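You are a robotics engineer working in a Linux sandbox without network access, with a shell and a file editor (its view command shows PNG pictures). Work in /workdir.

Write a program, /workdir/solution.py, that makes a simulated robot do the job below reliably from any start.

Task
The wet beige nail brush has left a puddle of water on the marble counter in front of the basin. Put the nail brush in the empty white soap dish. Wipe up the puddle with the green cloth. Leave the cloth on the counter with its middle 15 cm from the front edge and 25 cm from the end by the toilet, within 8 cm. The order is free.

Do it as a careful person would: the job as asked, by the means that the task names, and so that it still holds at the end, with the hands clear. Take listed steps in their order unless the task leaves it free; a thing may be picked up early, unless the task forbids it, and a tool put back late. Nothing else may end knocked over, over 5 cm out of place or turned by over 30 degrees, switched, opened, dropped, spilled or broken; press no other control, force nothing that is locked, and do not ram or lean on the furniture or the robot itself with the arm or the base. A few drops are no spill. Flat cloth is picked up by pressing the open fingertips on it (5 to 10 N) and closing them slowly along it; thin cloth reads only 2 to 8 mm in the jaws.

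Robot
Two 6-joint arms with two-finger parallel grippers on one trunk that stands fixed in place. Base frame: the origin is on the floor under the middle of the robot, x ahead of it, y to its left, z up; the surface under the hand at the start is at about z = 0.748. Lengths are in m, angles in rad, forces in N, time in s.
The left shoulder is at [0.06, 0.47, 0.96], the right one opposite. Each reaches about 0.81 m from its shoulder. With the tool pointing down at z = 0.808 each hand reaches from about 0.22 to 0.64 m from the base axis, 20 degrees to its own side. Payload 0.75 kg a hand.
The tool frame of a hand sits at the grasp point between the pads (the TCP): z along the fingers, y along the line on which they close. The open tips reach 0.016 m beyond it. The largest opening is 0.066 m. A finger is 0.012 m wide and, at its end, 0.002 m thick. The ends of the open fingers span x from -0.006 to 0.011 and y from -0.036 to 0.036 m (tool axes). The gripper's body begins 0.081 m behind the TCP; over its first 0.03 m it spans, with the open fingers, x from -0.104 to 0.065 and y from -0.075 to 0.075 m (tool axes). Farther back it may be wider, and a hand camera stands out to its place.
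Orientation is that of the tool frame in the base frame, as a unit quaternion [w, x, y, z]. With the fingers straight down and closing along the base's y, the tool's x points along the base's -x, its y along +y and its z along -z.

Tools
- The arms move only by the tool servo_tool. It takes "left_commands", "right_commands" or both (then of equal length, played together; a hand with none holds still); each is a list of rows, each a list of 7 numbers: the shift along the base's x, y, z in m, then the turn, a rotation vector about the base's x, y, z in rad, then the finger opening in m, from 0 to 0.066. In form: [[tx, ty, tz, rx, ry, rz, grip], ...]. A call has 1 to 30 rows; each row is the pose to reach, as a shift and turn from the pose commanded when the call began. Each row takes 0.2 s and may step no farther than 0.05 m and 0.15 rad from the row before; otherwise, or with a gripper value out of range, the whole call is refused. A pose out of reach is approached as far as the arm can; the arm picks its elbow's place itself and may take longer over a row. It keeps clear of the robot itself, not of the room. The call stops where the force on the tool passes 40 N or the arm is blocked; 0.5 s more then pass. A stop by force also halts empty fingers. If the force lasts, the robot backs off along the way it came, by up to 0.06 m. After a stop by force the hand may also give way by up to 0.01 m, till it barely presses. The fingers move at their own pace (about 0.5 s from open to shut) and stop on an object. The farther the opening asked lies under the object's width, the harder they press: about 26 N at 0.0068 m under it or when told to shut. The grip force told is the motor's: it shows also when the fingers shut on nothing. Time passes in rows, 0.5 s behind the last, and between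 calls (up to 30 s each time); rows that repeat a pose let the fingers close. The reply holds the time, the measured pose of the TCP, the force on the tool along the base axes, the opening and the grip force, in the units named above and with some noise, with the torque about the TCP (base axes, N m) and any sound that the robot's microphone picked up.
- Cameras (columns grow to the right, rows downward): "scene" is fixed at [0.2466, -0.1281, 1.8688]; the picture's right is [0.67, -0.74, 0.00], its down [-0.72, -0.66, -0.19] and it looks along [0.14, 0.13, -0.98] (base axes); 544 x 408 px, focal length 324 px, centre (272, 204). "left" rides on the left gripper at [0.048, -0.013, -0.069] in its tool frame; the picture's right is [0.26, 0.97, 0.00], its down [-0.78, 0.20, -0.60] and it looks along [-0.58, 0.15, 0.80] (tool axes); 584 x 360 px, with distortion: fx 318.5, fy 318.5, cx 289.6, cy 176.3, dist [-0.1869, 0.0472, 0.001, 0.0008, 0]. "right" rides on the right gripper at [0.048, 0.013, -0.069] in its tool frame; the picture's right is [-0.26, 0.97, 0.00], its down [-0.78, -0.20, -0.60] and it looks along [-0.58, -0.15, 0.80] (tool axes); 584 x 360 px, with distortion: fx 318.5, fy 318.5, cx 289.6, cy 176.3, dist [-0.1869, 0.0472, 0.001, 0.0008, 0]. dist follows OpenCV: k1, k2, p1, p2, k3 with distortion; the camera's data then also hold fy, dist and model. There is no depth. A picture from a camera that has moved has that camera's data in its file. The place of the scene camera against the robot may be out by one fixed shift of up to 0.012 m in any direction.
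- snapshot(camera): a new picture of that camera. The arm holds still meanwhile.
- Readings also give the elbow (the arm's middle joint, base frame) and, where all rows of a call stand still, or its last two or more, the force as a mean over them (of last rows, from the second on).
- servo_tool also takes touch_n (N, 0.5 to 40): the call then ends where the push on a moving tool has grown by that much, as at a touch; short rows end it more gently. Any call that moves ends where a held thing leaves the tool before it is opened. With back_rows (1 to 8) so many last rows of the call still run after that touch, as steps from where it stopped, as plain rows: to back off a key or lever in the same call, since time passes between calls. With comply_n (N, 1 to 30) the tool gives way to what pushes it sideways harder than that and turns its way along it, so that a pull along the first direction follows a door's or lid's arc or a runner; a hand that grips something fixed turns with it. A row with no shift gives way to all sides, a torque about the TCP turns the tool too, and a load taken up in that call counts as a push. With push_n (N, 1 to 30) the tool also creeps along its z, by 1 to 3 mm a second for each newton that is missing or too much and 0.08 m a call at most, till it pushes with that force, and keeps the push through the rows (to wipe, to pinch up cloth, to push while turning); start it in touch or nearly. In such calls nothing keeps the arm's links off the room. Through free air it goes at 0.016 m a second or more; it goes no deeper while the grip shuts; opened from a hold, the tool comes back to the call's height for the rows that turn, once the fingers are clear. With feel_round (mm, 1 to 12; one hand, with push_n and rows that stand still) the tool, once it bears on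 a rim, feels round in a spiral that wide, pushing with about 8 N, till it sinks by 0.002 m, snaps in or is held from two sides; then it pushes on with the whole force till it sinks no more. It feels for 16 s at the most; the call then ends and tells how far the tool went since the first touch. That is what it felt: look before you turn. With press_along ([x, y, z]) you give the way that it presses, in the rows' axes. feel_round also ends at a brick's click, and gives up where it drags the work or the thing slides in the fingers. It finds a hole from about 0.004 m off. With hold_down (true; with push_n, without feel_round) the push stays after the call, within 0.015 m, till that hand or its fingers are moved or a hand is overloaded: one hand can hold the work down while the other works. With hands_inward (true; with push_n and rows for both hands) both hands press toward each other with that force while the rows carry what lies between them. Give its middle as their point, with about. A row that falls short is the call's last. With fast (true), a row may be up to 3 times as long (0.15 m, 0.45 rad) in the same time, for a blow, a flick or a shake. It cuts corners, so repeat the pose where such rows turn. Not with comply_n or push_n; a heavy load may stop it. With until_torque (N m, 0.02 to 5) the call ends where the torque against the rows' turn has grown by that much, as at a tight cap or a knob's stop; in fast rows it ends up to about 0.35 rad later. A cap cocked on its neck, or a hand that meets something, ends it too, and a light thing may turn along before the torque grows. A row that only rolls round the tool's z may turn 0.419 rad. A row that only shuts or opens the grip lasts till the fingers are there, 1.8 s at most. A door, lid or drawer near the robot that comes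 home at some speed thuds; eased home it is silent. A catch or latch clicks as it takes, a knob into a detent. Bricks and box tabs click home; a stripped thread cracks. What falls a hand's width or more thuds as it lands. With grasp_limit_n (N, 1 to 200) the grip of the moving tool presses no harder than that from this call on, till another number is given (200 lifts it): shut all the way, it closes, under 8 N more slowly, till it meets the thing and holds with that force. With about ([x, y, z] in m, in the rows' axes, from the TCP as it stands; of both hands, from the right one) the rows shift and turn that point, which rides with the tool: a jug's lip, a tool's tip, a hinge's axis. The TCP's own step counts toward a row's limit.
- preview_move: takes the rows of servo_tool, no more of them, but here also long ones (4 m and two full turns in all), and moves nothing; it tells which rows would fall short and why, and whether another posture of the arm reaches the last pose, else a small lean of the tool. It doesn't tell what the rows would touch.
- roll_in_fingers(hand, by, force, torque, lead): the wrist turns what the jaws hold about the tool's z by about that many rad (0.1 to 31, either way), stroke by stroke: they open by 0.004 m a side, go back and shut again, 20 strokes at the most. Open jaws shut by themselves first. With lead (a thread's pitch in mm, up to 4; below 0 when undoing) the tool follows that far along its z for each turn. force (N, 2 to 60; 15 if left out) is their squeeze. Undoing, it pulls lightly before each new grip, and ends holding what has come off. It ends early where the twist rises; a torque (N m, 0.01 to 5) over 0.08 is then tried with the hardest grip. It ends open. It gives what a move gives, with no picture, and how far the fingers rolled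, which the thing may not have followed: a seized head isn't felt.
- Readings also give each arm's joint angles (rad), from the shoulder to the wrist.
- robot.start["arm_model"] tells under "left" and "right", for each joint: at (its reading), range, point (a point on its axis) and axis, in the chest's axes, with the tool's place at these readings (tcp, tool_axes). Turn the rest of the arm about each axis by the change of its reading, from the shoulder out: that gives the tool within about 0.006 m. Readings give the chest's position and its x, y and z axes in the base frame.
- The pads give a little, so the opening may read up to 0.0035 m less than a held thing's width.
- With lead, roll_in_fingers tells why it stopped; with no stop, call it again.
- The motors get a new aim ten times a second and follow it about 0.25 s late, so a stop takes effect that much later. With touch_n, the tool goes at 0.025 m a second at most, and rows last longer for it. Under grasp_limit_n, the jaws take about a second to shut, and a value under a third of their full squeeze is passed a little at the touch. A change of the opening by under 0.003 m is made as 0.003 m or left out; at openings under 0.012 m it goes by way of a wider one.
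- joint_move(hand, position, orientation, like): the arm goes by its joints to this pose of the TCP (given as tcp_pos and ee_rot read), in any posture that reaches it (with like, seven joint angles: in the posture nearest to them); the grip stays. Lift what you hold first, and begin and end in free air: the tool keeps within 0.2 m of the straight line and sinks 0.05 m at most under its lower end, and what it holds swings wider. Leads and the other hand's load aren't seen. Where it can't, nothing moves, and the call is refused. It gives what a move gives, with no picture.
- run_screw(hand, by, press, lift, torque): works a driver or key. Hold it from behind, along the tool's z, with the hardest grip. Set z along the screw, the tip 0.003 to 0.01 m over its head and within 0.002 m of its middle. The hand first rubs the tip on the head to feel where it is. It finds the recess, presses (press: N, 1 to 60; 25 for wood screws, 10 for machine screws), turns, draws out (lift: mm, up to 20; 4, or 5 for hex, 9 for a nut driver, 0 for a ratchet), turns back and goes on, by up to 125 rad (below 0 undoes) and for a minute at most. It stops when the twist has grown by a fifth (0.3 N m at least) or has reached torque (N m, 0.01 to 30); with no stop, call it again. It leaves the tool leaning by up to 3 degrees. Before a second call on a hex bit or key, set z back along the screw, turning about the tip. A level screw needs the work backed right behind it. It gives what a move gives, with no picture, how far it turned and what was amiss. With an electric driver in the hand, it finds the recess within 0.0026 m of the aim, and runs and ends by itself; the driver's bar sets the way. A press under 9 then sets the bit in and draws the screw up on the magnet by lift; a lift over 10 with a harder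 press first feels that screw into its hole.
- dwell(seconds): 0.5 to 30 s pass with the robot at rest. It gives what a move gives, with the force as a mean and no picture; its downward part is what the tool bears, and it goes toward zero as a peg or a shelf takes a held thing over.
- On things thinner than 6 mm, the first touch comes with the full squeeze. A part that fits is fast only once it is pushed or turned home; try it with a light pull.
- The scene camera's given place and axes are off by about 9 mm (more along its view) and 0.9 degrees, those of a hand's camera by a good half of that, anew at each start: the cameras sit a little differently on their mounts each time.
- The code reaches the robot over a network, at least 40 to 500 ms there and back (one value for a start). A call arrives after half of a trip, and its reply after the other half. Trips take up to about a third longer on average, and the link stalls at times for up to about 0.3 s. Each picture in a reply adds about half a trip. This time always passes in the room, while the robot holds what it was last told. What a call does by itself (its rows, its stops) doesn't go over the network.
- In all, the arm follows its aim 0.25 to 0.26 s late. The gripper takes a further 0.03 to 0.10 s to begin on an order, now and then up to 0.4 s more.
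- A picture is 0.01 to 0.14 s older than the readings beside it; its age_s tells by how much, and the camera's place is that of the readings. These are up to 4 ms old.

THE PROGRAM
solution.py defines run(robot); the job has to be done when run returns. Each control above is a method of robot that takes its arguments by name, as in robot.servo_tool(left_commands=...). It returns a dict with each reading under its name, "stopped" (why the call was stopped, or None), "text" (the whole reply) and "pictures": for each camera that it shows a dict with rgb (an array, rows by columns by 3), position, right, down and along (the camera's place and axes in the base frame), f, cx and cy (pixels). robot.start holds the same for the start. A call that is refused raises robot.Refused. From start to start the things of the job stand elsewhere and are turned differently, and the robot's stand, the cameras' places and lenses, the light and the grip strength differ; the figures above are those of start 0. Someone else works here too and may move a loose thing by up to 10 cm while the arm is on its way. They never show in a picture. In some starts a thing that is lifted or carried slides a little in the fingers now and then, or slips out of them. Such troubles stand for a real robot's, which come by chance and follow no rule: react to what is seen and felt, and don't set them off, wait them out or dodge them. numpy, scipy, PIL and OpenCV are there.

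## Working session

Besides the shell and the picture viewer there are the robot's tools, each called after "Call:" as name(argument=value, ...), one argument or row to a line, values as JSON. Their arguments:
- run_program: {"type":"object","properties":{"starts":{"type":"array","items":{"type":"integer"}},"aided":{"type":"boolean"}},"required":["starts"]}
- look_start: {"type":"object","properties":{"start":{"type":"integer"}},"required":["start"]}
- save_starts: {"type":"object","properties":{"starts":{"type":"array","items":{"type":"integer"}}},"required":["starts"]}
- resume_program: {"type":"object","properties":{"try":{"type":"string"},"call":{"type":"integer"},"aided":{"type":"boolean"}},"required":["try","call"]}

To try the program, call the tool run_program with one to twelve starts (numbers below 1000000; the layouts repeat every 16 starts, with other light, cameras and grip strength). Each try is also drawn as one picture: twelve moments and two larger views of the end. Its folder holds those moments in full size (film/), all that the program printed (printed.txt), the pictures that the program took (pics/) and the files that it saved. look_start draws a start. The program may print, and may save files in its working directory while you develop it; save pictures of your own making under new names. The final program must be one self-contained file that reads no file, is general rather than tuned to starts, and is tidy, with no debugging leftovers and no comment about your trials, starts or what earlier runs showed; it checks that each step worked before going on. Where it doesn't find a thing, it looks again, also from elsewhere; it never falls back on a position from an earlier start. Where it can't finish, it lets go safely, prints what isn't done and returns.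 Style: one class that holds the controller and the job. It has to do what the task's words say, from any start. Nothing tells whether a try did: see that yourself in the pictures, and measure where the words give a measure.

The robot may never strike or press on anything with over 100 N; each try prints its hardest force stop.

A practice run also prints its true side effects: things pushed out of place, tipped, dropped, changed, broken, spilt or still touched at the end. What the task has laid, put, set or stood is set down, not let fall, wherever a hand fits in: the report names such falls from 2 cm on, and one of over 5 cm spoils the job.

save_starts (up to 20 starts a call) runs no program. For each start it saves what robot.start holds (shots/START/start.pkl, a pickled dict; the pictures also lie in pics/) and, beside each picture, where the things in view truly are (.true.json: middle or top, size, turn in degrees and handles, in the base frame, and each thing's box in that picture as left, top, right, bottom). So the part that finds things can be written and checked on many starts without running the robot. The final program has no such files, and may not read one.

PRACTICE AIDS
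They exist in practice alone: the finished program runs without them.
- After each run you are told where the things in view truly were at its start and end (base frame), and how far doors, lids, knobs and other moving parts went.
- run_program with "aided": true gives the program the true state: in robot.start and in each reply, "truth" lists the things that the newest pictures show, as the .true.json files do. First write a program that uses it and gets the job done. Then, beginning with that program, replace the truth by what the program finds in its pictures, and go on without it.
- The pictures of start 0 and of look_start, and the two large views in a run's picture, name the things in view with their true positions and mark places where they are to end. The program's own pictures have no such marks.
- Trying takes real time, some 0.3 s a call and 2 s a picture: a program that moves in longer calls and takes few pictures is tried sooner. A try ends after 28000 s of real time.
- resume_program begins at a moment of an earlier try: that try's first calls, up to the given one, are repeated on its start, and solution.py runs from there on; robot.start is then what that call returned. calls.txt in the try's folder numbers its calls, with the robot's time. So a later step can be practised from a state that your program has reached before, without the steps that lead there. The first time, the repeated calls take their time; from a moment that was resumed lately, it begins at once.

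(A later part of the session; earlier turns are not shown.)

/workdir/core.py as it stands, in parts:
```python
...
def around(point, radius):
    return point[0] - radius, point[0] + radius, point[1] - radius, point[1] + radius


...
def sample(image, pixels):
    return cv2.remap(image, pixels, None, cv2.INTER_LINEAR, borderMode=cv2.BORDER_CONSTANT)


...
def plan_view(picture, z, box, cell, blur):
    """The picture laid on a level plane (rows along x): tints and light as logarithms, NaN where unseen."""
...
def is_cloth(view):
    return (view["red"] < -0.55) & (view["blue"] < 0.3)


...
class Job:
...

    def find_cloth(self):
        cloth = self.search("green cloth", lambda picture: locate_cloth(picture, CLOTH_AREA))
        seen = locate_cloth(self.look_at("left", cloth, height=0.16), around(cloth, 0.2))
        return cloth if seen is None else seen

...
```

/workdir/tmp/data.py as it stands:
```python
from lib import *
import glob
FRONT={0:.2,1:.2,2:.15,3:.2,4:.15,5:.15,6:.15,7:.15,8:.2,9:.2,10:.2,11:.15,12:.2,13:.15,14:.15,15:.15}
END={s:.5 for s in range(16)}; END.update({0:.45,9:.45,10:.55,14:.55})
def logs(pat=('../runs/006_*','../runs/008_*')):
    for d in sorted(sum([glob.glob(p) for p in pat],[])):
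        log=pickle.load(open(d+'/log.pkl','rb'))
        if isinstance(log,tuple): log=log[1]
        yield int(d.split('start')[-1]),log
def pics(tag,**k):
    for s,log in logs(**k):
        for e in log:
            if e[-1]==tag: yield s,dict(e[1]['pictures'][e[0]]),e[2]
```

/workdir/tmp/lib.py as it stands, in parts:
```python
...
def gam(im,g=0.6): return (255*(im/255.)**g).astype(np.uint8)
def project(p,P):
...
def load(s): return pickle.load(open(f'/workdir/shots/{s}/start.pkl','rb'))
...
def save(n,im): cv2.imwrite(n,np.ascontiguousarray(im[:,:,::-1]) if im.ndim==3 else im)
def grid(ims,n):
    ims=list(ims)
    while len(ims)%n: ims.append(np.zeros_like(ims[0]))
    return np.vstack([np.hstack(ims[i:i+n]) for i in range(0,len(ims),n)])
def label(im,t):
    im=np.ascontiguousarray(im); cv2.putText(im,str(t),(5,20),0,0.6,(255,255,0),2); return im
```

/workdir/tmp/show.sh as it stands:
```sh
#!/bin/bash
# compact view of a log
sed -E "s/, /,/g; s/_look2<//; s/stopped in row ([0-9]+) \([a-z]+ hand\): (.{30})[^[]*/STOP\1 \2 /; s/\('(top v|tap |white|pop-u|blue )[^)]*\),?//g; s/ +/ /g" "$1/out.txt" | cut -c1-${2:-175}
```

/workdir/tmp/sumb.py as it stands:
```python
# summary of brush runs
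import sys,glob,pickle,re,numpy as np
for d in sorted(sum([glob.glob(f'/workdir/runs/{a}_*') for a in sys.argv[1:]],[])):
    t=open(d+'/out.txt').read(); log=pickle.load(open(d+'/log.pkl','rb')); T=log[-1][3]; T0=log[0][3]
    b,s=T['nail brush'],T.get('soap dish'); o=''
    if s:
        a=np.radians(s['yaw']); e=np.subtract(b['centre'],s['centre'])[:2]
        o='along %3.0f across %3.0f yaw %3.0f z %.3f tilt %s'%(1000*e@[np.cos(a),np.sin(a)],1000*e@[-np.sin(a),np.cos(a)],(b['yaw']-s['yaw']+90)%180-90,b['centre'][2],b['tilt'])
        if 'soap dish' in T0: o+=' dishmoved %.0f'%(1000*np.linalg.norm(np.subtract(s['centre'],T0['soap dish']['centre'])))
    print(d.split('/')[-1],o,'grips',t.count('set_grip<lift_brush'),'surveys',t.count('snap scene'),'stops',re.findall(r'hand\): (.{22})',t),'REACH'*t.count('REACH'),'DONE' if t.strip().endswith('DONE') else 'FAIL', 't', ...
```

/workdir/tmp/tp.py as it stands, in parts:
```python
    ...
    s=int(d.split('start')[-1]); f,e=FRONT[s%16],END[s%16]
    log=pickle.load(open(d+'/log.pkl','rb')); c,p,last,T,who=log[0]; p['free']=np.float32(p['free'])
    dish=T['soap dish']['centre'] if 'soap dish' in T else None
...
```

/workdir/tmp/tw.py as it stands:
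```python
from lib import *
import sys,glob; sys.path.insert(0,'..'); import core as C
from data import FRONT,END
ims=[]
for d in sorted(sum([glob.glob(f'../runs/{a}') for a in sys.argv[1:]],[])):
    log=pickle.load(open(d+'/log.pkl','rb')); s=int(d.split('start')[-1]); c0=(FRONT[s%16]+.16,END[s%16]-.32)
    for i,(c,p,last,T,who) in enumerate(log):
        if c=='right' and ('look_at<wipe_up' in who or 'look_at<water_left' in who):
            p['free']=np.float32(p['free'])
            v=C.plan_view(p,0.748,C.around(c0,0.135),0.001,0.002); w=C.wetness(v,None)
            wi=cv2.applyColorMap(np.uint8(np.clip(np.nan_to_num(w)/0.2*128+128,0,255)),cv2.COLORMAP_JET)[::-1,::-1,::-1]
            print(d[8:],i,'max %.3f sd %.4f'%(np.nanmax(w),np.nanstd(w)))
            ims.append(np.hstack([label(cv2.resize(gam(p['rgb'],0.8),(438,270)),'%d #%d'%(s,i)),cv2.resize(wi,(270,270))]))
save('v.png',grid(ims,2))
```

Call:
run_program(
  starts=[59,60,61,62],
  aided=true,
)

```text
start 59: the program ran to its end; ended at 297 s after 169 calls; force stops 0; side effects: none; picture: runs/014_start59/film.png
truly, at the start (base frame, m): nail brush middle [0.295, 0.073, 0.765], turned 163.0 degrees; soap dish top [0.249, -0.108, 0.758], turned 6.0 degrees; green cloth middle [0.638, 0.372, 0.76], its own corners [[0.647, 0.46, 0.752], [0.696, 0.417, 0.754], [0.662, 0.467, 0.752], [0.618, 0.401, 0.757]], 21% lying open; counter front strip top [0.285, -0.2, 0.748], turned -90.0 degrees; soap dish middle [0.249, -0.108, 0.76], turned 6.0 degrees; white tray middle [0.73, 0.4, 0.756], turned -88.0 degrees
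truly, at the end (base frame, m): nail brush middle [0.249, -0.119, 0.774], turned -176.0 degrees; soap dish top [0.248, -0.113, 0.758], turned 5.0 degrees; green cloth middle [0.34, 0.251, 0.767], its own corners [[0.343, 0.27, 0.749], [0.365, 0.283, 0.749], [0.319, 0.266, 0.749], [0.303, 0.249, 0.771]], 12% lying open; counter front strip top [0.285, -0.2, 0.748], turned -90.0 degrees; blue cloth middle [0.559, -0.734, 0.749], its own corners [[0.412, -0.879, 0.749], [0.693, -0.881, 0.749], [0.701, -0.598, 0.749], [0.419, -0.595, 0.749]], 100% lying open
truly, parts that move: tap lever turns from 0 (shut) to 40 (open) degrees: -0 at the start, -0 to -0 on the way, -0 at the end; tap temperature dial turns from 0 (shut) to 90 (open) degrees: 0 at the start, 0 to 0 on the way, 0 at the end; pop-up drain stopper slides from 0 (shut) to 10 (open) mm: -0 at the start, -0 to -0 on the way, -0 at the end

start 60: the program ran to its end; ended at 269 s after 164 calls; force stops 0; side effects: none; picture: runs/014_start60/film.png
truly, at the start (base frame, m): nail brush middle [0.357, -0.268, 0.765], turned 58.0 degrees; soap dish top [0.355, -0.465, 0.758], turned -141.0 degrees; green cloth middle [0.688, 0.372, 0.76], its own corners [[0.697, 0.46, 0.752], [0.746, 0.417, 0.754], [0.712, 0.467, 0.752], [0.668, 0.401, 0.757]], 21% lying open; counter front strip top [0.335, -0.2, 0.748], turned -90.0 degrees; soap dish middle [0.355, -0.465, 0.76], turned -141.0 degrees
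truly, at the end (base frame, m): nail brush middle [0.355, -0.466, 0.774], turned 41.0 degrees; soap dish top [0.352, -0.459, 0.758], turned -144.0 degrees; green cloth middle [0.343, 0.247, 0.768], its own corners [[0.329, 0.255, 0.749], [0.365, 0.287, 0.749], [0.322, 0.268, 0.749], [0.315, 0.256, 0.777]], 11% lying open; counter front strip top [0.335, -0.2, 0.748], turned -90.0 degrees; soap dish middle [0.352, -0.459, 0.76], turned -144.0 degrees; blue cloth middle [0.609, -0.734, 0.749], its own corners [[0.462, -0.879, 0.749], [0.743, -0.881, 0.749], [0.751, -0.598, 0.749], [0.469, -0.595, 0.749]], 100% lying open; towel ring middle [0.156, 0.385, 0.604], turned to 0.0 degrees (shut 0.0, open 100.0)
truly, parts that move: towel ring turns from 0 (shut) to 100 (open) degrees: 0 at the start, 0 to 0 on the way, 0 at the end; tap lever turns from 0 (shut) to 40 (open) degrees: -0 at the start, -0 to -0 on the way, -0 at the end; tap temperature dial turns from 0 (shut) to 90 (open) degrees: 0 at the start, 0 to 0 on the way, 0 at the end; pop-up drain stopper slides from 0 (shut) to 10 (open) mm: -0 at the start, -0 to -0 on the way, -0 at the end

start 61: the program ran to its end; ended at 368 s after 273 calls; force stops 0; side effects: none; picture: runs/014_start61/film.png
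truly, at the start (base frame, m): nail brush middle [0.236, -0.161, 0.765], turned -51.0 degrees; soap dish top [0.276, -0.432, 0.758], turned -145.0 degrees; green cloth middle [0.638, 0.372, 0.76], its own corners [[0.647, 0.46, 0.752], [0.696, 0.417, 0.754], [0.662, 0.467, 0.752], [0.618, 0.401, 0.757]], 21% lying open; counter front strip top [0.285, -0.2, 0.748], turned -90.0 degrees; soap dish middle [0.276, -0.432, 0.76], turned -145.0 degrees; tap lever middle [0.798, 0.197, 0.844], turned to -0.0 degrees (shut 0.0, open 40.0); white tray middle [0.73, 0.4, 0.756], turned -88.0 degrees; tap temperature dial middle [0.817, 0.196, 0.836], turned to 0.0 degrees (shut 0.0, open 90.0)
truly, at the end (base frame, m): nail brush middle [0.28, -0.434, 0.774], turned -148.0 degrees; soap dish top [0.279, -0.433, 0.758], turned -148.0 degrees; green cloth middle [0.33, 0.253, 0.767], its own corners [[0.331, 0.278, 0.751], [0.359, 0.28, 0.753], [0.314, 0.281, 0.749], [0.293, 0.25, 0.768]], 11% lying open; counter front strip top [0.285, -0.2, 0.748], turned -90.0 degrees; soap dish middle [0.279, -0.433, 0.76], turned -148.0 degrees; blue cloth middle [0.559, -0.734, 0.749], its own corners [[0.412, -0.879, 0.749], [0.693, -0.881, 0.749], [0.701, -0.598, 0.749], [0.42, -0.595, 0.749]], 100% lying open
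truly, parts that move: tap lever turns from 0 (shut) to 40 (open) degrees: -0 at the start, -0 to -0 on the way, -0 at the end; tap temperature dial turns from 0 (shut) to 90 (open) degrees: 0 at the start, 0 to 0 on the way, 0 at the end; pop-up drain stopper slides from 0 (shut) to 10 (open) mm: -0 at the start, -0 to -0 on the way, -0 at the end; soap pump bottle pump slides from 0 (shut) to 13 (open) mm: -0 at the start, -0 to -0 on the way, -0 at the end

start 62: the program ran to its end; ended at 256 s after 170 calls; force stops 0; side effects: none; picture: runs/014_start62/film.png
truly, at the start (base frame, m): nail brush middle [0.346, 0.073, 0.765], turned -129.0 degrees; soap dish top [0.424, -0.157, 0.758], turned -155.0 degrees; green cloth middle [0.638, 0.422, 0.76], its own corners [[0.647, 0.51, 0.752], [0.696, 0.467, 0.754], [0.662, 0.517, 0.752], [0.618, 0.451, 0.757]], 21% lying open; counter front strip top [0.285, -0.15, 0.748], turned -90.0 degrees; soap dish middle [0.424, -0.157, 0.76], turned -155.0 degrees
truly, at the end (base frame, m): nail brush middle [0.413, -0.164, 0.774], turned -155.0 degrees; soap dish top [0.421, -0.158, 0.758], turned -155.0 degrees; green cloth middle [0.316, 0.297, 0.768], its own corners [[0.306, 0.317, 0.751], [0.347, 0.331, 0.749], [0.304, 0.317, 0.749], [0.291, 0.31, 0.777]], 12% lying open; counter front strip top [0.285, -0.15, 0.748], turned -90.0 degrees; blue cloth middle [0.559, -0.684, 0.749], its own corners [[0.412, -0.829, 0.749], [0.693, -0.831, 0.749], [0.701, -0.548, 0.749], [0.419, -0.545, 0.749]], 100% lying open
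truly, parts that move: pop-up drain stopper slides from 0 (shut) to 10 (open) mm: -0 at the start, -0 to -0 on the way, -0 at the end; tap lever turns from 0 (shut) to 40 (open) degrees: -0 at the start, -0 to -0 on the way, -0 at the end; tap temperature dial turns from 0 (shut) to 90 (open) degrees: 0 at the start, 0 to 0 on the way, 0 at the end; soap pump bottle pump slides from 0 (shut) to 13 (open) mm: -0 at the start, -0 to -0 on the way, -0 at the end
```

```bash
cd /workdir/tmp; python sumb.py 014; for s in 59 60 61 62; do echo == $s; grep -h "FORCED\|->.*None\|locate_[cpd][luro]\|lies_in\|^corner\|stopped\|pinch<take_cloth.*n1[1-9]\|n1[1-9].*pinch" ../runs/014_start$s/out.txt | sed -E 's/ +/ /g; s/, /,/g; s/locate_//; s/^ [0-9]+ [0-9.]+ l (n[0-9]+) .*gap ([0-9.]+) .*\[pinch.*/PINCH \2/' | cut -c1-110 | tr '\n' ';'; echo; done; sed -i "s/'look_at<water_left' in who/'look_at<find_puddle' in who/; s/C.wetness(v,None)/C.wetness(v,None,c0)/; s/C.around(c0,0.135)/C.around(c0,0.11)/; s/grid(ims,2)/grid(ims,3)/" tw.py; python tw.py '014_*' >/dev/null
```

```text
014_start59 along   0 across  -6 yaw  -1 z 0.774 tilt 0 dishmoved 5 grips 2 surveys 10 stops []  DONE t 296.4
014_start60 along   2 across   7 yaw   5 z 0.774 tilt 0 dishmoved 7 grips 2 surveys 10 stops ['the held thing left th', 'the held thing left th']  DONE t 268.8
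014_start61 along  -0 across   1 yaw   0 z 0.774 tilt 0 dishmoved 3 grips 2 surveys 12 stops ['the force on the tool ', 'the force on the tool ', 'the force on the tool ']  DONE t 367.3
014_start62 along  10 across   2 yaw   0 z 0.774 tilt 0 dishmoved 3 grips 1 surveys 11 stops ['the held thing left th', 'the held thing left th', 'the held thing left th']  DONE t 255.9
== 59
FORCED offset 1; lies_in -> 0.0; lies_in -> 1.0; corner -> [0.178,0.496]; corner -> [0.18,0.5]; corner -> [0.178,0.5]; puddle -> ('n',729,[0.286,0.116],[0.346,0.188]); puddle -> ('n',705,[0.302,0.102],[0.358,0.172]); cloth -> [0.643,0.362]; cloth -> [0.64,0.379];PINCH 0.0160;FORCED drop; cloth -> [0.572,0.373]; cloth -> [0.568,0.388];103 157.0 l n14 d[0.0,0.0,0.0] -> [0.573,0.3815,0.7836] [-9,1,0] F[-16.0,0.0,12.0] gap 0.0188 cloth [-7.0,-1.0; drops -> ('n',2909,[0.298,0.099],[0.368,0.194]); drops -> None;FORCED misplace; cloth -> [0.294,0.326]; cloth -> [0.291,0.338]; cloth -> [0.293,0.323]; cloth -> [0.288,0.336];150 264.0 l n14 d[0.0,0.0,0.0] -> [0.2941,0.3297,0.7758] [-30,1,0] F[-4.0,-3.0,14.0] gap 0.0199 cloth [6.0,-5.; cloth -> [0.337,0.241]; cloth -> [0.333,0.257];corner [0.178 0.5 ];
== 60
FORCED offset -1; lies_in -> 0.0; lies_in -> 1.0; corner -> [0.192,0.502]; corner -> [0.192,0.5]; corner -> [0.192,0.498]; puddle -> ('n',926,[0.348,0.112],[0.414,0.188]); puddle -> ('n',890,[0.345,0.126],[0.407,0.204]); cloth -> [0.706,0.358]; cloth -> [0.677,0.375];PINCH 0.0359;PINCH 0.0203;FORCED drop; cloth -> [0.554,0.357]; cloth -> [0.525,0.381];100 145.6 l n15 d[0.0,0.0,0.0] -> [0.5313,0.3748,0.7722] [-11,1,0] F[-3.0,-0.0,12.0] gap 0.0177 cloth [6.0,0.0; drops -> ('n',3496,[0.341,0.116],[0.413,0.225]); drops -> None;FORCED misplace; cloth -> [0.328,0.301]; cloth -> [0.313,0.333]; cloth -> [0.352,0.3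]; cloth -> [0.317,0.329];145 241.2 l n14 d[0.0,0.0,0.0] -> [0.3159,0.3227,0.7725] [-28,1,0] F[-3.0,-3.0,13.0] gap 0.0185 cloth [2.0,-4.; cloth -> [0.368,0.238]; cloth -> [0.337,0.262];corner [0.192 0.5 ];
== 61
FORCED offset 1; lies_in -> 0.0; 51 62.1 r n2 d[-0.004,0.0,-0.01] -> [0.3167,-0.4234,0.7855] [30,1,0] F[2.0,-1.0,0.0] gap 0.0660 stopped in ro; 77 85.1 r n5 d[0.0,0.0,-0.038] -> [0.3058,-0.421,0.7877] [34,0,0] F[-3.0,-0.0,2.0] gap 0.0658 stopped in row ; lies_in -> 0.0;113 116.8 r n2 d[0.0,0.0,-0.01] -> [0.3061,-0.4284,0.7857] [32,1,-1] F[-1.0,0.0,2.0] gap 0.0660 stopped in row; lies_in -> 1.0; corner -> [0.172,0.504]; corner -> [0.168,0.506]; corner -> [0.174,0.506]; puddle -> ('n',827,[0.284,0.104],[0.344,0.182]); puddle -> ('n',841,[0.292,0.119],[0.352,0.195]); cloth -> [0.638,0.345]; cloth -> [0.634,0.38];166 191.1 l n14 d[0.0,0.0,0.0] -> [0.643,0.3798,0.7767] [-8,4,0] F[-18.0,3.0,12.0] gap 0.0165 cloth [-1.0,-5.0;FORCED drop; cloth -> [0.566,0.357]; cloth -> [0.564,0.392];185 221.3 l n14 d[0.0,0.0,0.0] -> [0.5699,0.387,0.7841] [-9,1,0] F[-2.0,-1.0,12.0] gap 0.0187 cloth [-5.0,-1.0; drops -> ('n',3009,[0.289,0.106],[0.349,0.209]); drops -> None;FORCED misplace; cloth -> [0.292,0.295]; cloth -> [0.286,0.337]; cloth -> None; cloth -> None; cloth -> None; cloth -> None; cloth -> None; cloth -> None; cloth -> None; cloth -> None; cloth -> None; cloth -> [0.284,0.342]; cloth -> [0.285,0.345];254 341.8 l n14 d[0.0,0.0,0.0] -> [0.2909,0.3392,0.7774] [-29,1,0] F[-2.0,-4.0,16.0] gap 0.0175 cloth [1.0,-7.; cloth -> [0.33,0.226]; cloth -> [0.326,0.262];corner [0.172 0.506];
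== 62
FORCED offset -1; lies_in -> 1.0; corner -> [0.156,0.55]; corner -> [0.156,0.55]; corner -> [0.164,0.312]; puddle -> ('n',900,[0.292,0.144],[0.352,0.224]); puddle -> ('n',890,[0.295,0.175],[0.355,0.255]); cloth -> [0.643,0.385]; cloth -> [0.626,0.425];PINCH 0.0312;PINCH 0.0212;FORCED drop; cloth -> [0.505,0.387]; cloth -> [0.486,0.428];PINCH 0.0182; drops -> ('n',4874,[0.289,0.159],[0.365,0.277]); drops -> None;FORCED misplace; cloth -> [0.3,0.342]; cloth -> [0.278,0.375]; cloth -> [0.3,0.341]; cloth -> [0.278,0.375];133 209.5 l n14 d[0.0,0.0,0.0] -> [0.2786,0.3701,0.7733] [-23,0,0] F[-3.0,-0.0,0.0] gap 0.0362 inhand [336.0,-; cloth -> None; cloth -> None; cloth -> None; cloth -> None; cloth -> None; cloth -> None; cloth -> None; cloth -> [0.328,0.308]; cloth -> [0.308,0.316];corner [0.156 0.55 ];
```

View /workdir/tmp/v.png

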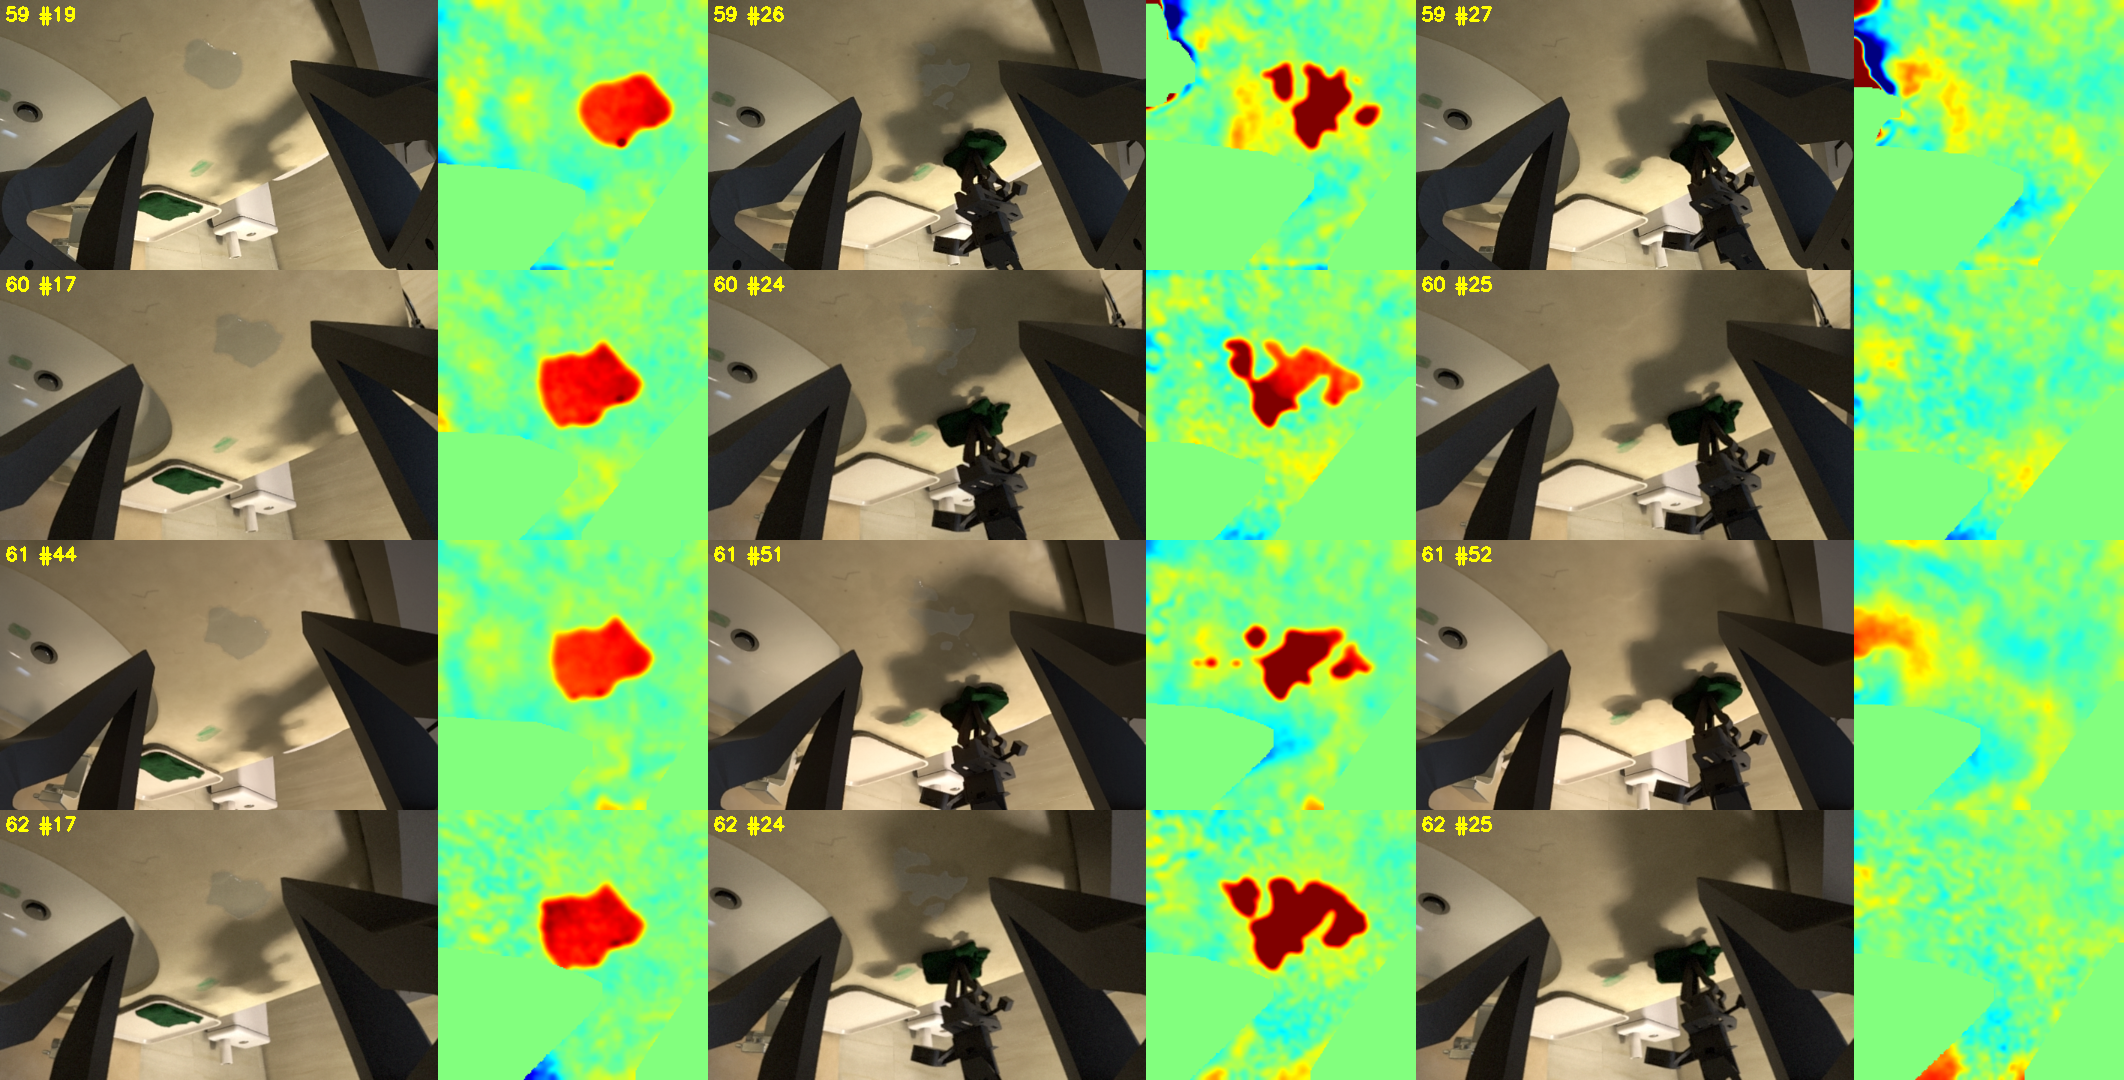

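```bash
cd /workdir/tmp && ./show.sh ../runs/014_start61 200 | sed -n '/FORCED offset/,/measure_counter/p' | sed -E "s/\('green[^)]*\),?//; s/\('towel.*//; s/\('soap p.*//; s/ shown / s/; s/ sight 1.00//; s/gap //; s/\[(move<)?([a-z_]+)<[^]]*\]( [0-9]+s)?/\2/" | grep -v "^ dish.*-\?[0-9]* s0\.[0-9]*$" | cut -c1-130 | head -100; cat > tc.py <<'E'
from lib import *
import sys,glob; sys.path.insert(0,'..'); import core as C
ims=[]
for d in sorted(glob.glob('../runs/014_*')):
    log=pickle.load(open(d+'/log.pkl','rb'))
    for i,(c,p,last,T,who) in enumerate(log):
        if c=='scene' and 'find_cloth' in who and T['green cloth']['centre'][0]<0.6:
            p['free']=np.float32(p['free']); g=T['green cloth']['centre']
            v=C.plan_view(p,0.768,C.around(g,0.12),0.002,0.002); m=C.is_cloth(v)
            x,y=v['x'],v['y']; px=C.project(p,np.stack([x,y,x*0+0.768],-1)); im=gam(C.sample(p['rgb'],px),0.5)
            r=cv2.applyColorMap(np.uint8(np.clip(-np.nan_to_num(v['red'])*200+60,0,255)),cv2.COLORMAP_JET)[...,::-1]
            k=np.repeat(np.uint8(m*255)[...,None],3,-1)
            ims.append(label(cv2.resize(np.hstack([im,r,k])[:120,:360],None,fx=1.4,fy=1.4),'%s #%d %.4f'%(d[-2:],i,m.sum()*4e-6)))
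save('v.png',grid(ims,3))
E
python tc.py
```

```text
FORCED offset 1
 23 28.7 r n1 d[0.014,0.009,0.004] -> [0.2675,-0.4374,0.8085] [32,0,0] F[-11.0,-4.0,2.0] 0.0350 inhand [21.0,1.0,-12.0] tilt 0 put
 24 29.5 r n1 d[0.006,0.001,0.003] -> [0.2718,-0.4357,0.8114] [32,0,0] F[-5.0,-1.0,1.0] 0.0350 inhand [22.0,0.0,-12.0] tilt 0 put_
 25 32.1 r n10 d[0.0,0.0,0.0] -> [0.2781,-0.4348,0.7982] [32,0,0] F[1.0,1.0,11.0] 0.0350 inhand [21.0,0.0,-11.0] tilt 3 press_down
 26 34.8 r n10 d[0.0,0.0,0.0] -> [0.278,-0.4351,0.7919] [32,0,0] F[2.0,1.0,10.0] 0.0350 inhand [22.0,0.0,-9.0] tilt 9 press_down
 27 37.4 r n10 d[0.0,0.0,0.0] -> [0.2779,-0.4355,0.7884] [32,0,0] F[0.0,-2.0,12.0] 0.0350 inhand [22.0,1.0,-6.0] tilt 12 press_dow
 28 39.3 r n1 d[0.0,0.0,0.0] -> [0.2779,-0.4357,0.7884] [32,0,0] F[0.0,-2.0,1.0] 0.0530 set_grip
 29 40.5 r n3 d[0.0,0.0,0.04] -> [0.2695,-0.4362,0.8191] [32,-1,0] F[-1.0,0.0,-12.0] 0.0530 rise
 30 41.3 r n1 d[0.008,0.001,0.009] -> [0.2771,-0.4359,0.8278] [32,0,0] F[1.0,-1.0,-10.0] 0.0530 rise
 31 43.2 r n1 d[0.0,0.0,0.0] -> [0.2775,-0.4367,0.8281] [32,0,0] F[3.0,-0.0,0.0] 0.0660 set_grip
 32 44.2 r n2 d[0.0,0.0,0.03] -> [0.2793,-0.4368,0.8576] [32,0,-1] F[1.0,1.0,-11.0] 0.0660 rise
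 33 45.4 r n2 d[-0.045,-0.047,0.023] -> [0.2404,-0.4832,0.8865] [35,1,0] F[13.0,0.0,-2.0] 0.0660 travel
 34 snap right #8 look_at [('nail ',[0.296,-0.423,0.782],-146.0,12),('soap ',[0.276,-0.432,0.76],-145.0,0),]
 dish [0.274,-0.434] 34 s0.72 sight 0.86
 brush [0.29,-0.427] 32 s0.78
 lies_in -> 0.0
 35 46.5 r n1 d[0.008,0.029,0.011] -> [0.244,-0.4556,0.8964] [32,0,0] F[-10.0,-1.0,-3.0] 0.0660 travel
 36 snap right #9 take_brush [('nail ',[0.296,-0.423,0.782],-146.0,12),('soap ',[0.276,-0.432,0.76],-145.0,0),]
 brush [0.291,-0.427] 32 s0.78
 37 48.4 r n5 d[0.047,0.029,-0.073] -> [0.2895,-0.4264,0.826] [33,0,0] F[-10.0,-3.0,3.0] 0.0660 travel
 38 snap right #10 take_brush [('nail ',[0.296,-0.423,0.782],-146.0,12),('soap ',[0.276,-0.432,0.76],-145.0,0),]
 brush [0.293,-0.427] 29 s0.66 sight 0.89
 39 50.9 r n5 d[0.0,0.0,-0.039] -> [0.2963,-0.4243,0.7894] [33,0,0] F[3.0,0.0,7.0] 0.0660 take_brush
 40 51.8 r n1 d[-0.007,-0.002,-0.002] -> [0.2892,-0.4261,0.786] [33,0,0] F[3.0,1.0,6.0] 0.0660 take_brush
 41 snap right #11 take_brush [('nail ',[0.296,-0.423,0.782],-146.0,12),('soap ',[0.276,-0.432,0.76],-145.0,0),]
 brush [0.323,-0.411] 29 s0.55
 42 53.2 r n2 d[0.0,0.0,0.032] -> [0.2802,-0.4279,0.8094] [33,-2,0] F[-1.0,0.0,-13.0] 0.0660 rise
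 43 54.0 r n1 d[0.009,0.002,0.009] -> [0.2895,-0.4256,0.8176] [33,0,0] F[-0.0,-0.0,-13.0] 0.0660 rise
 44 55.2 r n2 d[0.034,0.015,0.0] -> [0.3263,-0.4121,0.8248] [29,1,0] F[-10.0,-3.0,1.0] 0.0660 travel
 45 56.0 r n1 d[-0.003,0.001,-0.007] -> [0.3243,-0.4113,0.8179] [30,0,0] F[-12.0,-4.0,2.0] 0.0660 travel
 46 snap right #12 take_brush [('nail ',[0.296,-0.423,0.782],-146.0,12),('soap ',[0.276,-0.432,0.76],-145.0,0),]
 brush [0.31,-0.42] 29 s0.41 sight 0.69
 47 57.4 r n1 d[-0.014,-0.009,0.0] -> [0.3098,-0.4171,0.8125] [30,-1,0] F[12.0,4.0,-8.0] 0.0660 travel
 48 58.2 r n1 d[0.0,-0.003,0.006] -> [0.3101,-0.4202,0.8178] [30,0,0] F[12.0,4.0,-6.0] 0.0660 travel
 49 snap right #13 take_brush [('nail ',[0.296,-0.423,0.782],-146.0,12),('soap ',[0.276,-0.432,0.76],-145.0,0),]
 brush [0.314,-0.417] 34 s0.49 sight 0.92
 50 60.8 r n5 d[0.0,0.0,-0.04] -> [0.3143,-0.4202,0.7884] [29,1,0] F[2.0,1.0,12.0] 0.0660 take_brush
 51 62.1 r n2 d[-0.004,0.0,-0.01] -> [0.3167,-0.4234,0.7855] [30,1,0] F[2.0,-1.0,0.0] 0.0660 STOP2 the force on the tool changed t
 52 snap right #14 take_brush [('nail ',[0.3,-0.428,0.787],-148.0,16),('soap ',[0.278,-0.434,0.767],-145.0,11),]
 brush [0.345,-0.4] 29 s0.49
 53 63.6 r n2 d[0.0,0.0,0.033] -> [0.3104,-0.4238,0.8117] [30,0,0] F[-0.0,-2.0,-12.0] 0.0660 rise
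 54 64.4 r n1 d[0.006,0.0,0.006] -> [0.3167,-0.4219,0.8183] [30,1,0] F[-1.0,1.0,-12.0] 0.0660 rise
 55 65.5 r n2 d[0.028,0.022,-0.0] -> [0.3492,-0.401,0.8259] [29,1,0] F[-11.0,-4.0,2.0] 0.0660 travel
 56 66.4 r n1 d[-0.004,0.001,-0.008] -> [0.3458,-0.4,0.8184] [29,0,0] F[-10.0,-4.0,3.0] 0.0660 travel
 57 snap right #15 take_brush [('nail ',[0.29,-0.424,0.781],-144.0,12),('soap ',[0.276,-0.432,0.76],-145.0,0),]
 brush [0.298,-0.425] 42 s0.30 sight 0.39
 58 67.7 r n2 d[0.0,0.0,0.04] -> [0.3408,-0.3999,0.8457] [29,-1,0] F[0.0,-1.0,-11.0] 0.0660 rise
 59 68.6 r n1 d[0.005,-0.0,0.012] -> [0.3467,-0.3988,0.8585] [30,0,0] F[-1.0,0.0,-11.0] 0.0660 rise
 60 69.6 r n2 d[-0.045,-0.026,0.022] -> [0.3097,-0.4244,0.8873] [30,1,0] F[13.0,3.0,-5.0] 0.0660 travel
 61 snap right #16 take_brush [('nail ',[0.29,-0.424,0.781],-144.0,12),('soap ',[0.276,-0.432,0.76],-145.0,0),]
 brush [0.296,-0.42] 37 s0.50 sight 0.69
 62 70.9 r n2 d[-0.053,-0.026,0.009] -> [0.2574,-0.4496,0.899] [37,0,0] F[13.0,3.0,-2.0] 0.0660 travel
 63 snap right #17 take_brush [('nail ',[0.29,-0.424,0.781],-144.0,12),('soap ',[0.276,-0.432,0.76],-145.0,0),]
 brush [0.285,-0.427] 35 s0.77
 64 72.9 r n5 d[0.028,0.023,-0.072] -> [0.2831,-0.4293,0.8331] [35,0,0] F[0.0,-2.0,7.0] 0.0660 travel
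 65 73.7 r n1 d[0.002,0.002,-0.006] -> [0.2803,-0.427,0.8246] [35,0,0] F[-10.0,-3.0,4.0] 0.0660 travel
 66 snap right #18 take_brush [('nail ',[0.29,-0.424,0.781],-144.0,12),('soap ',[0.276,-0.432,0.76],-145.0,0),]
 brush [0.288,-0.427] 32 s0.70 sight 0.94
 67 76.2 r n5 d[0.0,0.0,-0.038] -> [0.287,-0.4252,0.7892] [35,0,0] F[2.0,-1.0,7.0] 0.0660 take_brush
 68 77.1 r n1 d[-0.007,-0.002,-0.002] -> [0.2806,-0.4269,0.7867] [35,0,0] F[4.0,2.0,8.0] 0.0660 take_brush
 69 snap right #19 take_brush [('nail ',[0.29,-0.424,0.781],-144.0,12),('soap ',[0.276,-0.432,0.76],-145.0,0)]
 brush [0.315,-0.411] 29 s0.58
 70 78.4 r n2 d[0.0,0.0,0.031] -> [0.2709,-0.4288,0.8092] [35,-2,1] F[-1.0,-0.0,-12.0] 0.0660 rise
 71 79.2 r n1 d[0.01,0.002,0.009] -> [0.2811,-0.4274,0.8176] [35,-1,0] F[0.0,-1.0,-13.0] 0.0660 rise
 72 80.3 r n2 d[0.034,0.016,0.0] -> [0.3165,-0.4116,0.8232] [30,1,0] F[-11.0,-3.0,4.0] 0.0660 travel
 73 snap right #20 take_brush [('nail ',[0.29,-0.424,0.781],-144.0,12),('soap ',[0.276,-0.432,0.76],-145.0,0),]
 brush [0.304,-0.42] 34 s0.42 sight 0.69
 74 81.5 r n1 d[-0.012,-0.008,-0.005] -> [0.3109,-0.4172,0.8199] [34,0,0] F[3.0,2.0,6.0] 0.0660 travel
 75 82.3 r n1 d[-0.007,-0.003,-0.002] -> [0.3025,-0.421,0.816] [34,0,0] F[6.0,3.0,2.0] 0.0660 travel
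 76 snap right #21 take_brush [('nail ',[0.29,-0.424,0.781],-144.0,12),('soap ',[0.276,-0.432,0.76],-145.0,0),]
 brush [0.308,-0.417] 36 s0.49 sight 0.94
 77 85.1 r n5 d[0.0,0.0,-0.038] -> [0.3058,-0.421,0.7877] [34,0,0] F[-3.0,-0.0,2.0] 0.0658 STOP5 the force on the tool changed tak
 78 snap right #22 take_brush [('nail ',[0.291,-0.424,0.781],-144.0,12),('soap ',[0.276,-0.432,0.761],-145.0,1),]
 brush [0.323,-0.412] 35 s0.50
 79 86.8 r n4 d[0.0,0.0,0.07] -> [0.3019,-0.422,0.8506] [34,-1,0] F[-0.0,-1.0,-11.0] 0.0660 rise
 80 87.6 r n1 d[0.004,0.001,0.007] -> [0.3048,-0.4203,0.8578] [34,0,0] F[2.0,0.0,-10.0] 0.0660 rise
 81 89.7 r n7 d[-0.005,-0.22,0.129] -> [0.3051,-0.6336,0.993] [0,1,0] F[-10.0,6.0,-5.0] 0.0660 travel
 82 snap scene #23 search [('nail ',[0.29,-0.424,0.78],-144.0,12),('soap ',[0.276,-0.432,0.76],-145.0,0),]
 83 snap scene #24 search [('nail ',[0.29,-0.424,0.78],-144.0,12),('soap ',[0.276,-0.432,0.76],-145.0,0),]
 brush [0.287,-0.448] 36 s0.83
 84 92.1 r n6 d[-0.069,0.151,-0.112] -> [0.2368,-0.4888,0.8843] [34,0,0] F[14.0,-2.0,-2.0] 0.0660 travel
 85 snap right #25 look_at [('nail ',[0.29,-0.424,0.78],-144.0,12),('soap ',[0.276,-0.432,0.76],-145.0,0),]
 dish [0.273,-0.432] 34 s0.68 sight 0.81
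 brush [0.284,-0.427] 35 s0.77
 lies_in -> 0.0
 86 93.3 r n1 d[0.006,0.033,0.013] -> [0.237,-0.4567,0.8922] [35,0,0] F[3.0,-1.0,-11.0] 0.0660 travel
 87 snap right #26 take_brush [('nail ',[0.29,-0.424,0.78],-144.0,12),('soap ',[0.276,-0.432,0.76],-145.0,0),]
 brush [0.285,-0.427] 34 s0.78
 88 95.2 r n5 d[0.048,0.03,-0.078] -> [0.286,-0.4279,0.8184] [34,0,0] F[-10.0,-4.0,4.0] 0.0660 travel
 89 96.0 r n1 d[-0.001,0.001,0.009] -> [0.283,-0.4276,0.8206] [34,0,0] F[-1.0,-1.0,-12.0] 0.0660 travel
 90 96.8 r n1 d[0.002,0.001,0.006] -> [0.2851,-0.4263,0.8269] [34,0,0] F[0.0,-2.0,-12.0] 0.0660 travel
 91 snap right #27 take_brush [('nail ',[0.29,-0.424,0.78],-144.0,12),('soap ',[0.276,-0.432,0.76],-145.0,0),]
 brush [0.302,-0.418] 34 s0.67
 92 98.0 r n1 d[0.017,0.008,0.0] -> [0.305,-0.4177,0.8326] [34,1,0] F[-11.0,-3.0,1.0] 0.0660 travel
 93 98.8 r n1 d[-0.003,-0.0,-0.006] -> [0.303,-0.4175,0.828] [34,0,0] F[-9.0,-2.0,4.0] 0.0660 travel
 94 snap right #28 take_brush [('nail ',[0.29,-0.424,0.78],-144.0,12),('soap ',[0.276,-0.432,0.76],-145.0,0),]
 brush [0.297,-0.42] 32 s0.67 sight 0.78
 95 101.4 r n6 d[0.0,0.0,-0.041] -> [0.3086,-0.4163,0.7905] [34,0,0] F[2.0,1.0,7.0] 0.0660 take_brush
 96 102.3 r n1 d[-0.006,-0.001,-0.003] -> [0.3036,-0.4173,0.7863] [34,0,0] F[3.0,-0.0,8.0] 0.0660 take_brush
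 97 snap right #29 take_brush [('nail ',[0.29,-0.424,0.78],-144.0,12),('soap ',[0.276,-0.432,0.76],-145.0,0)]
```

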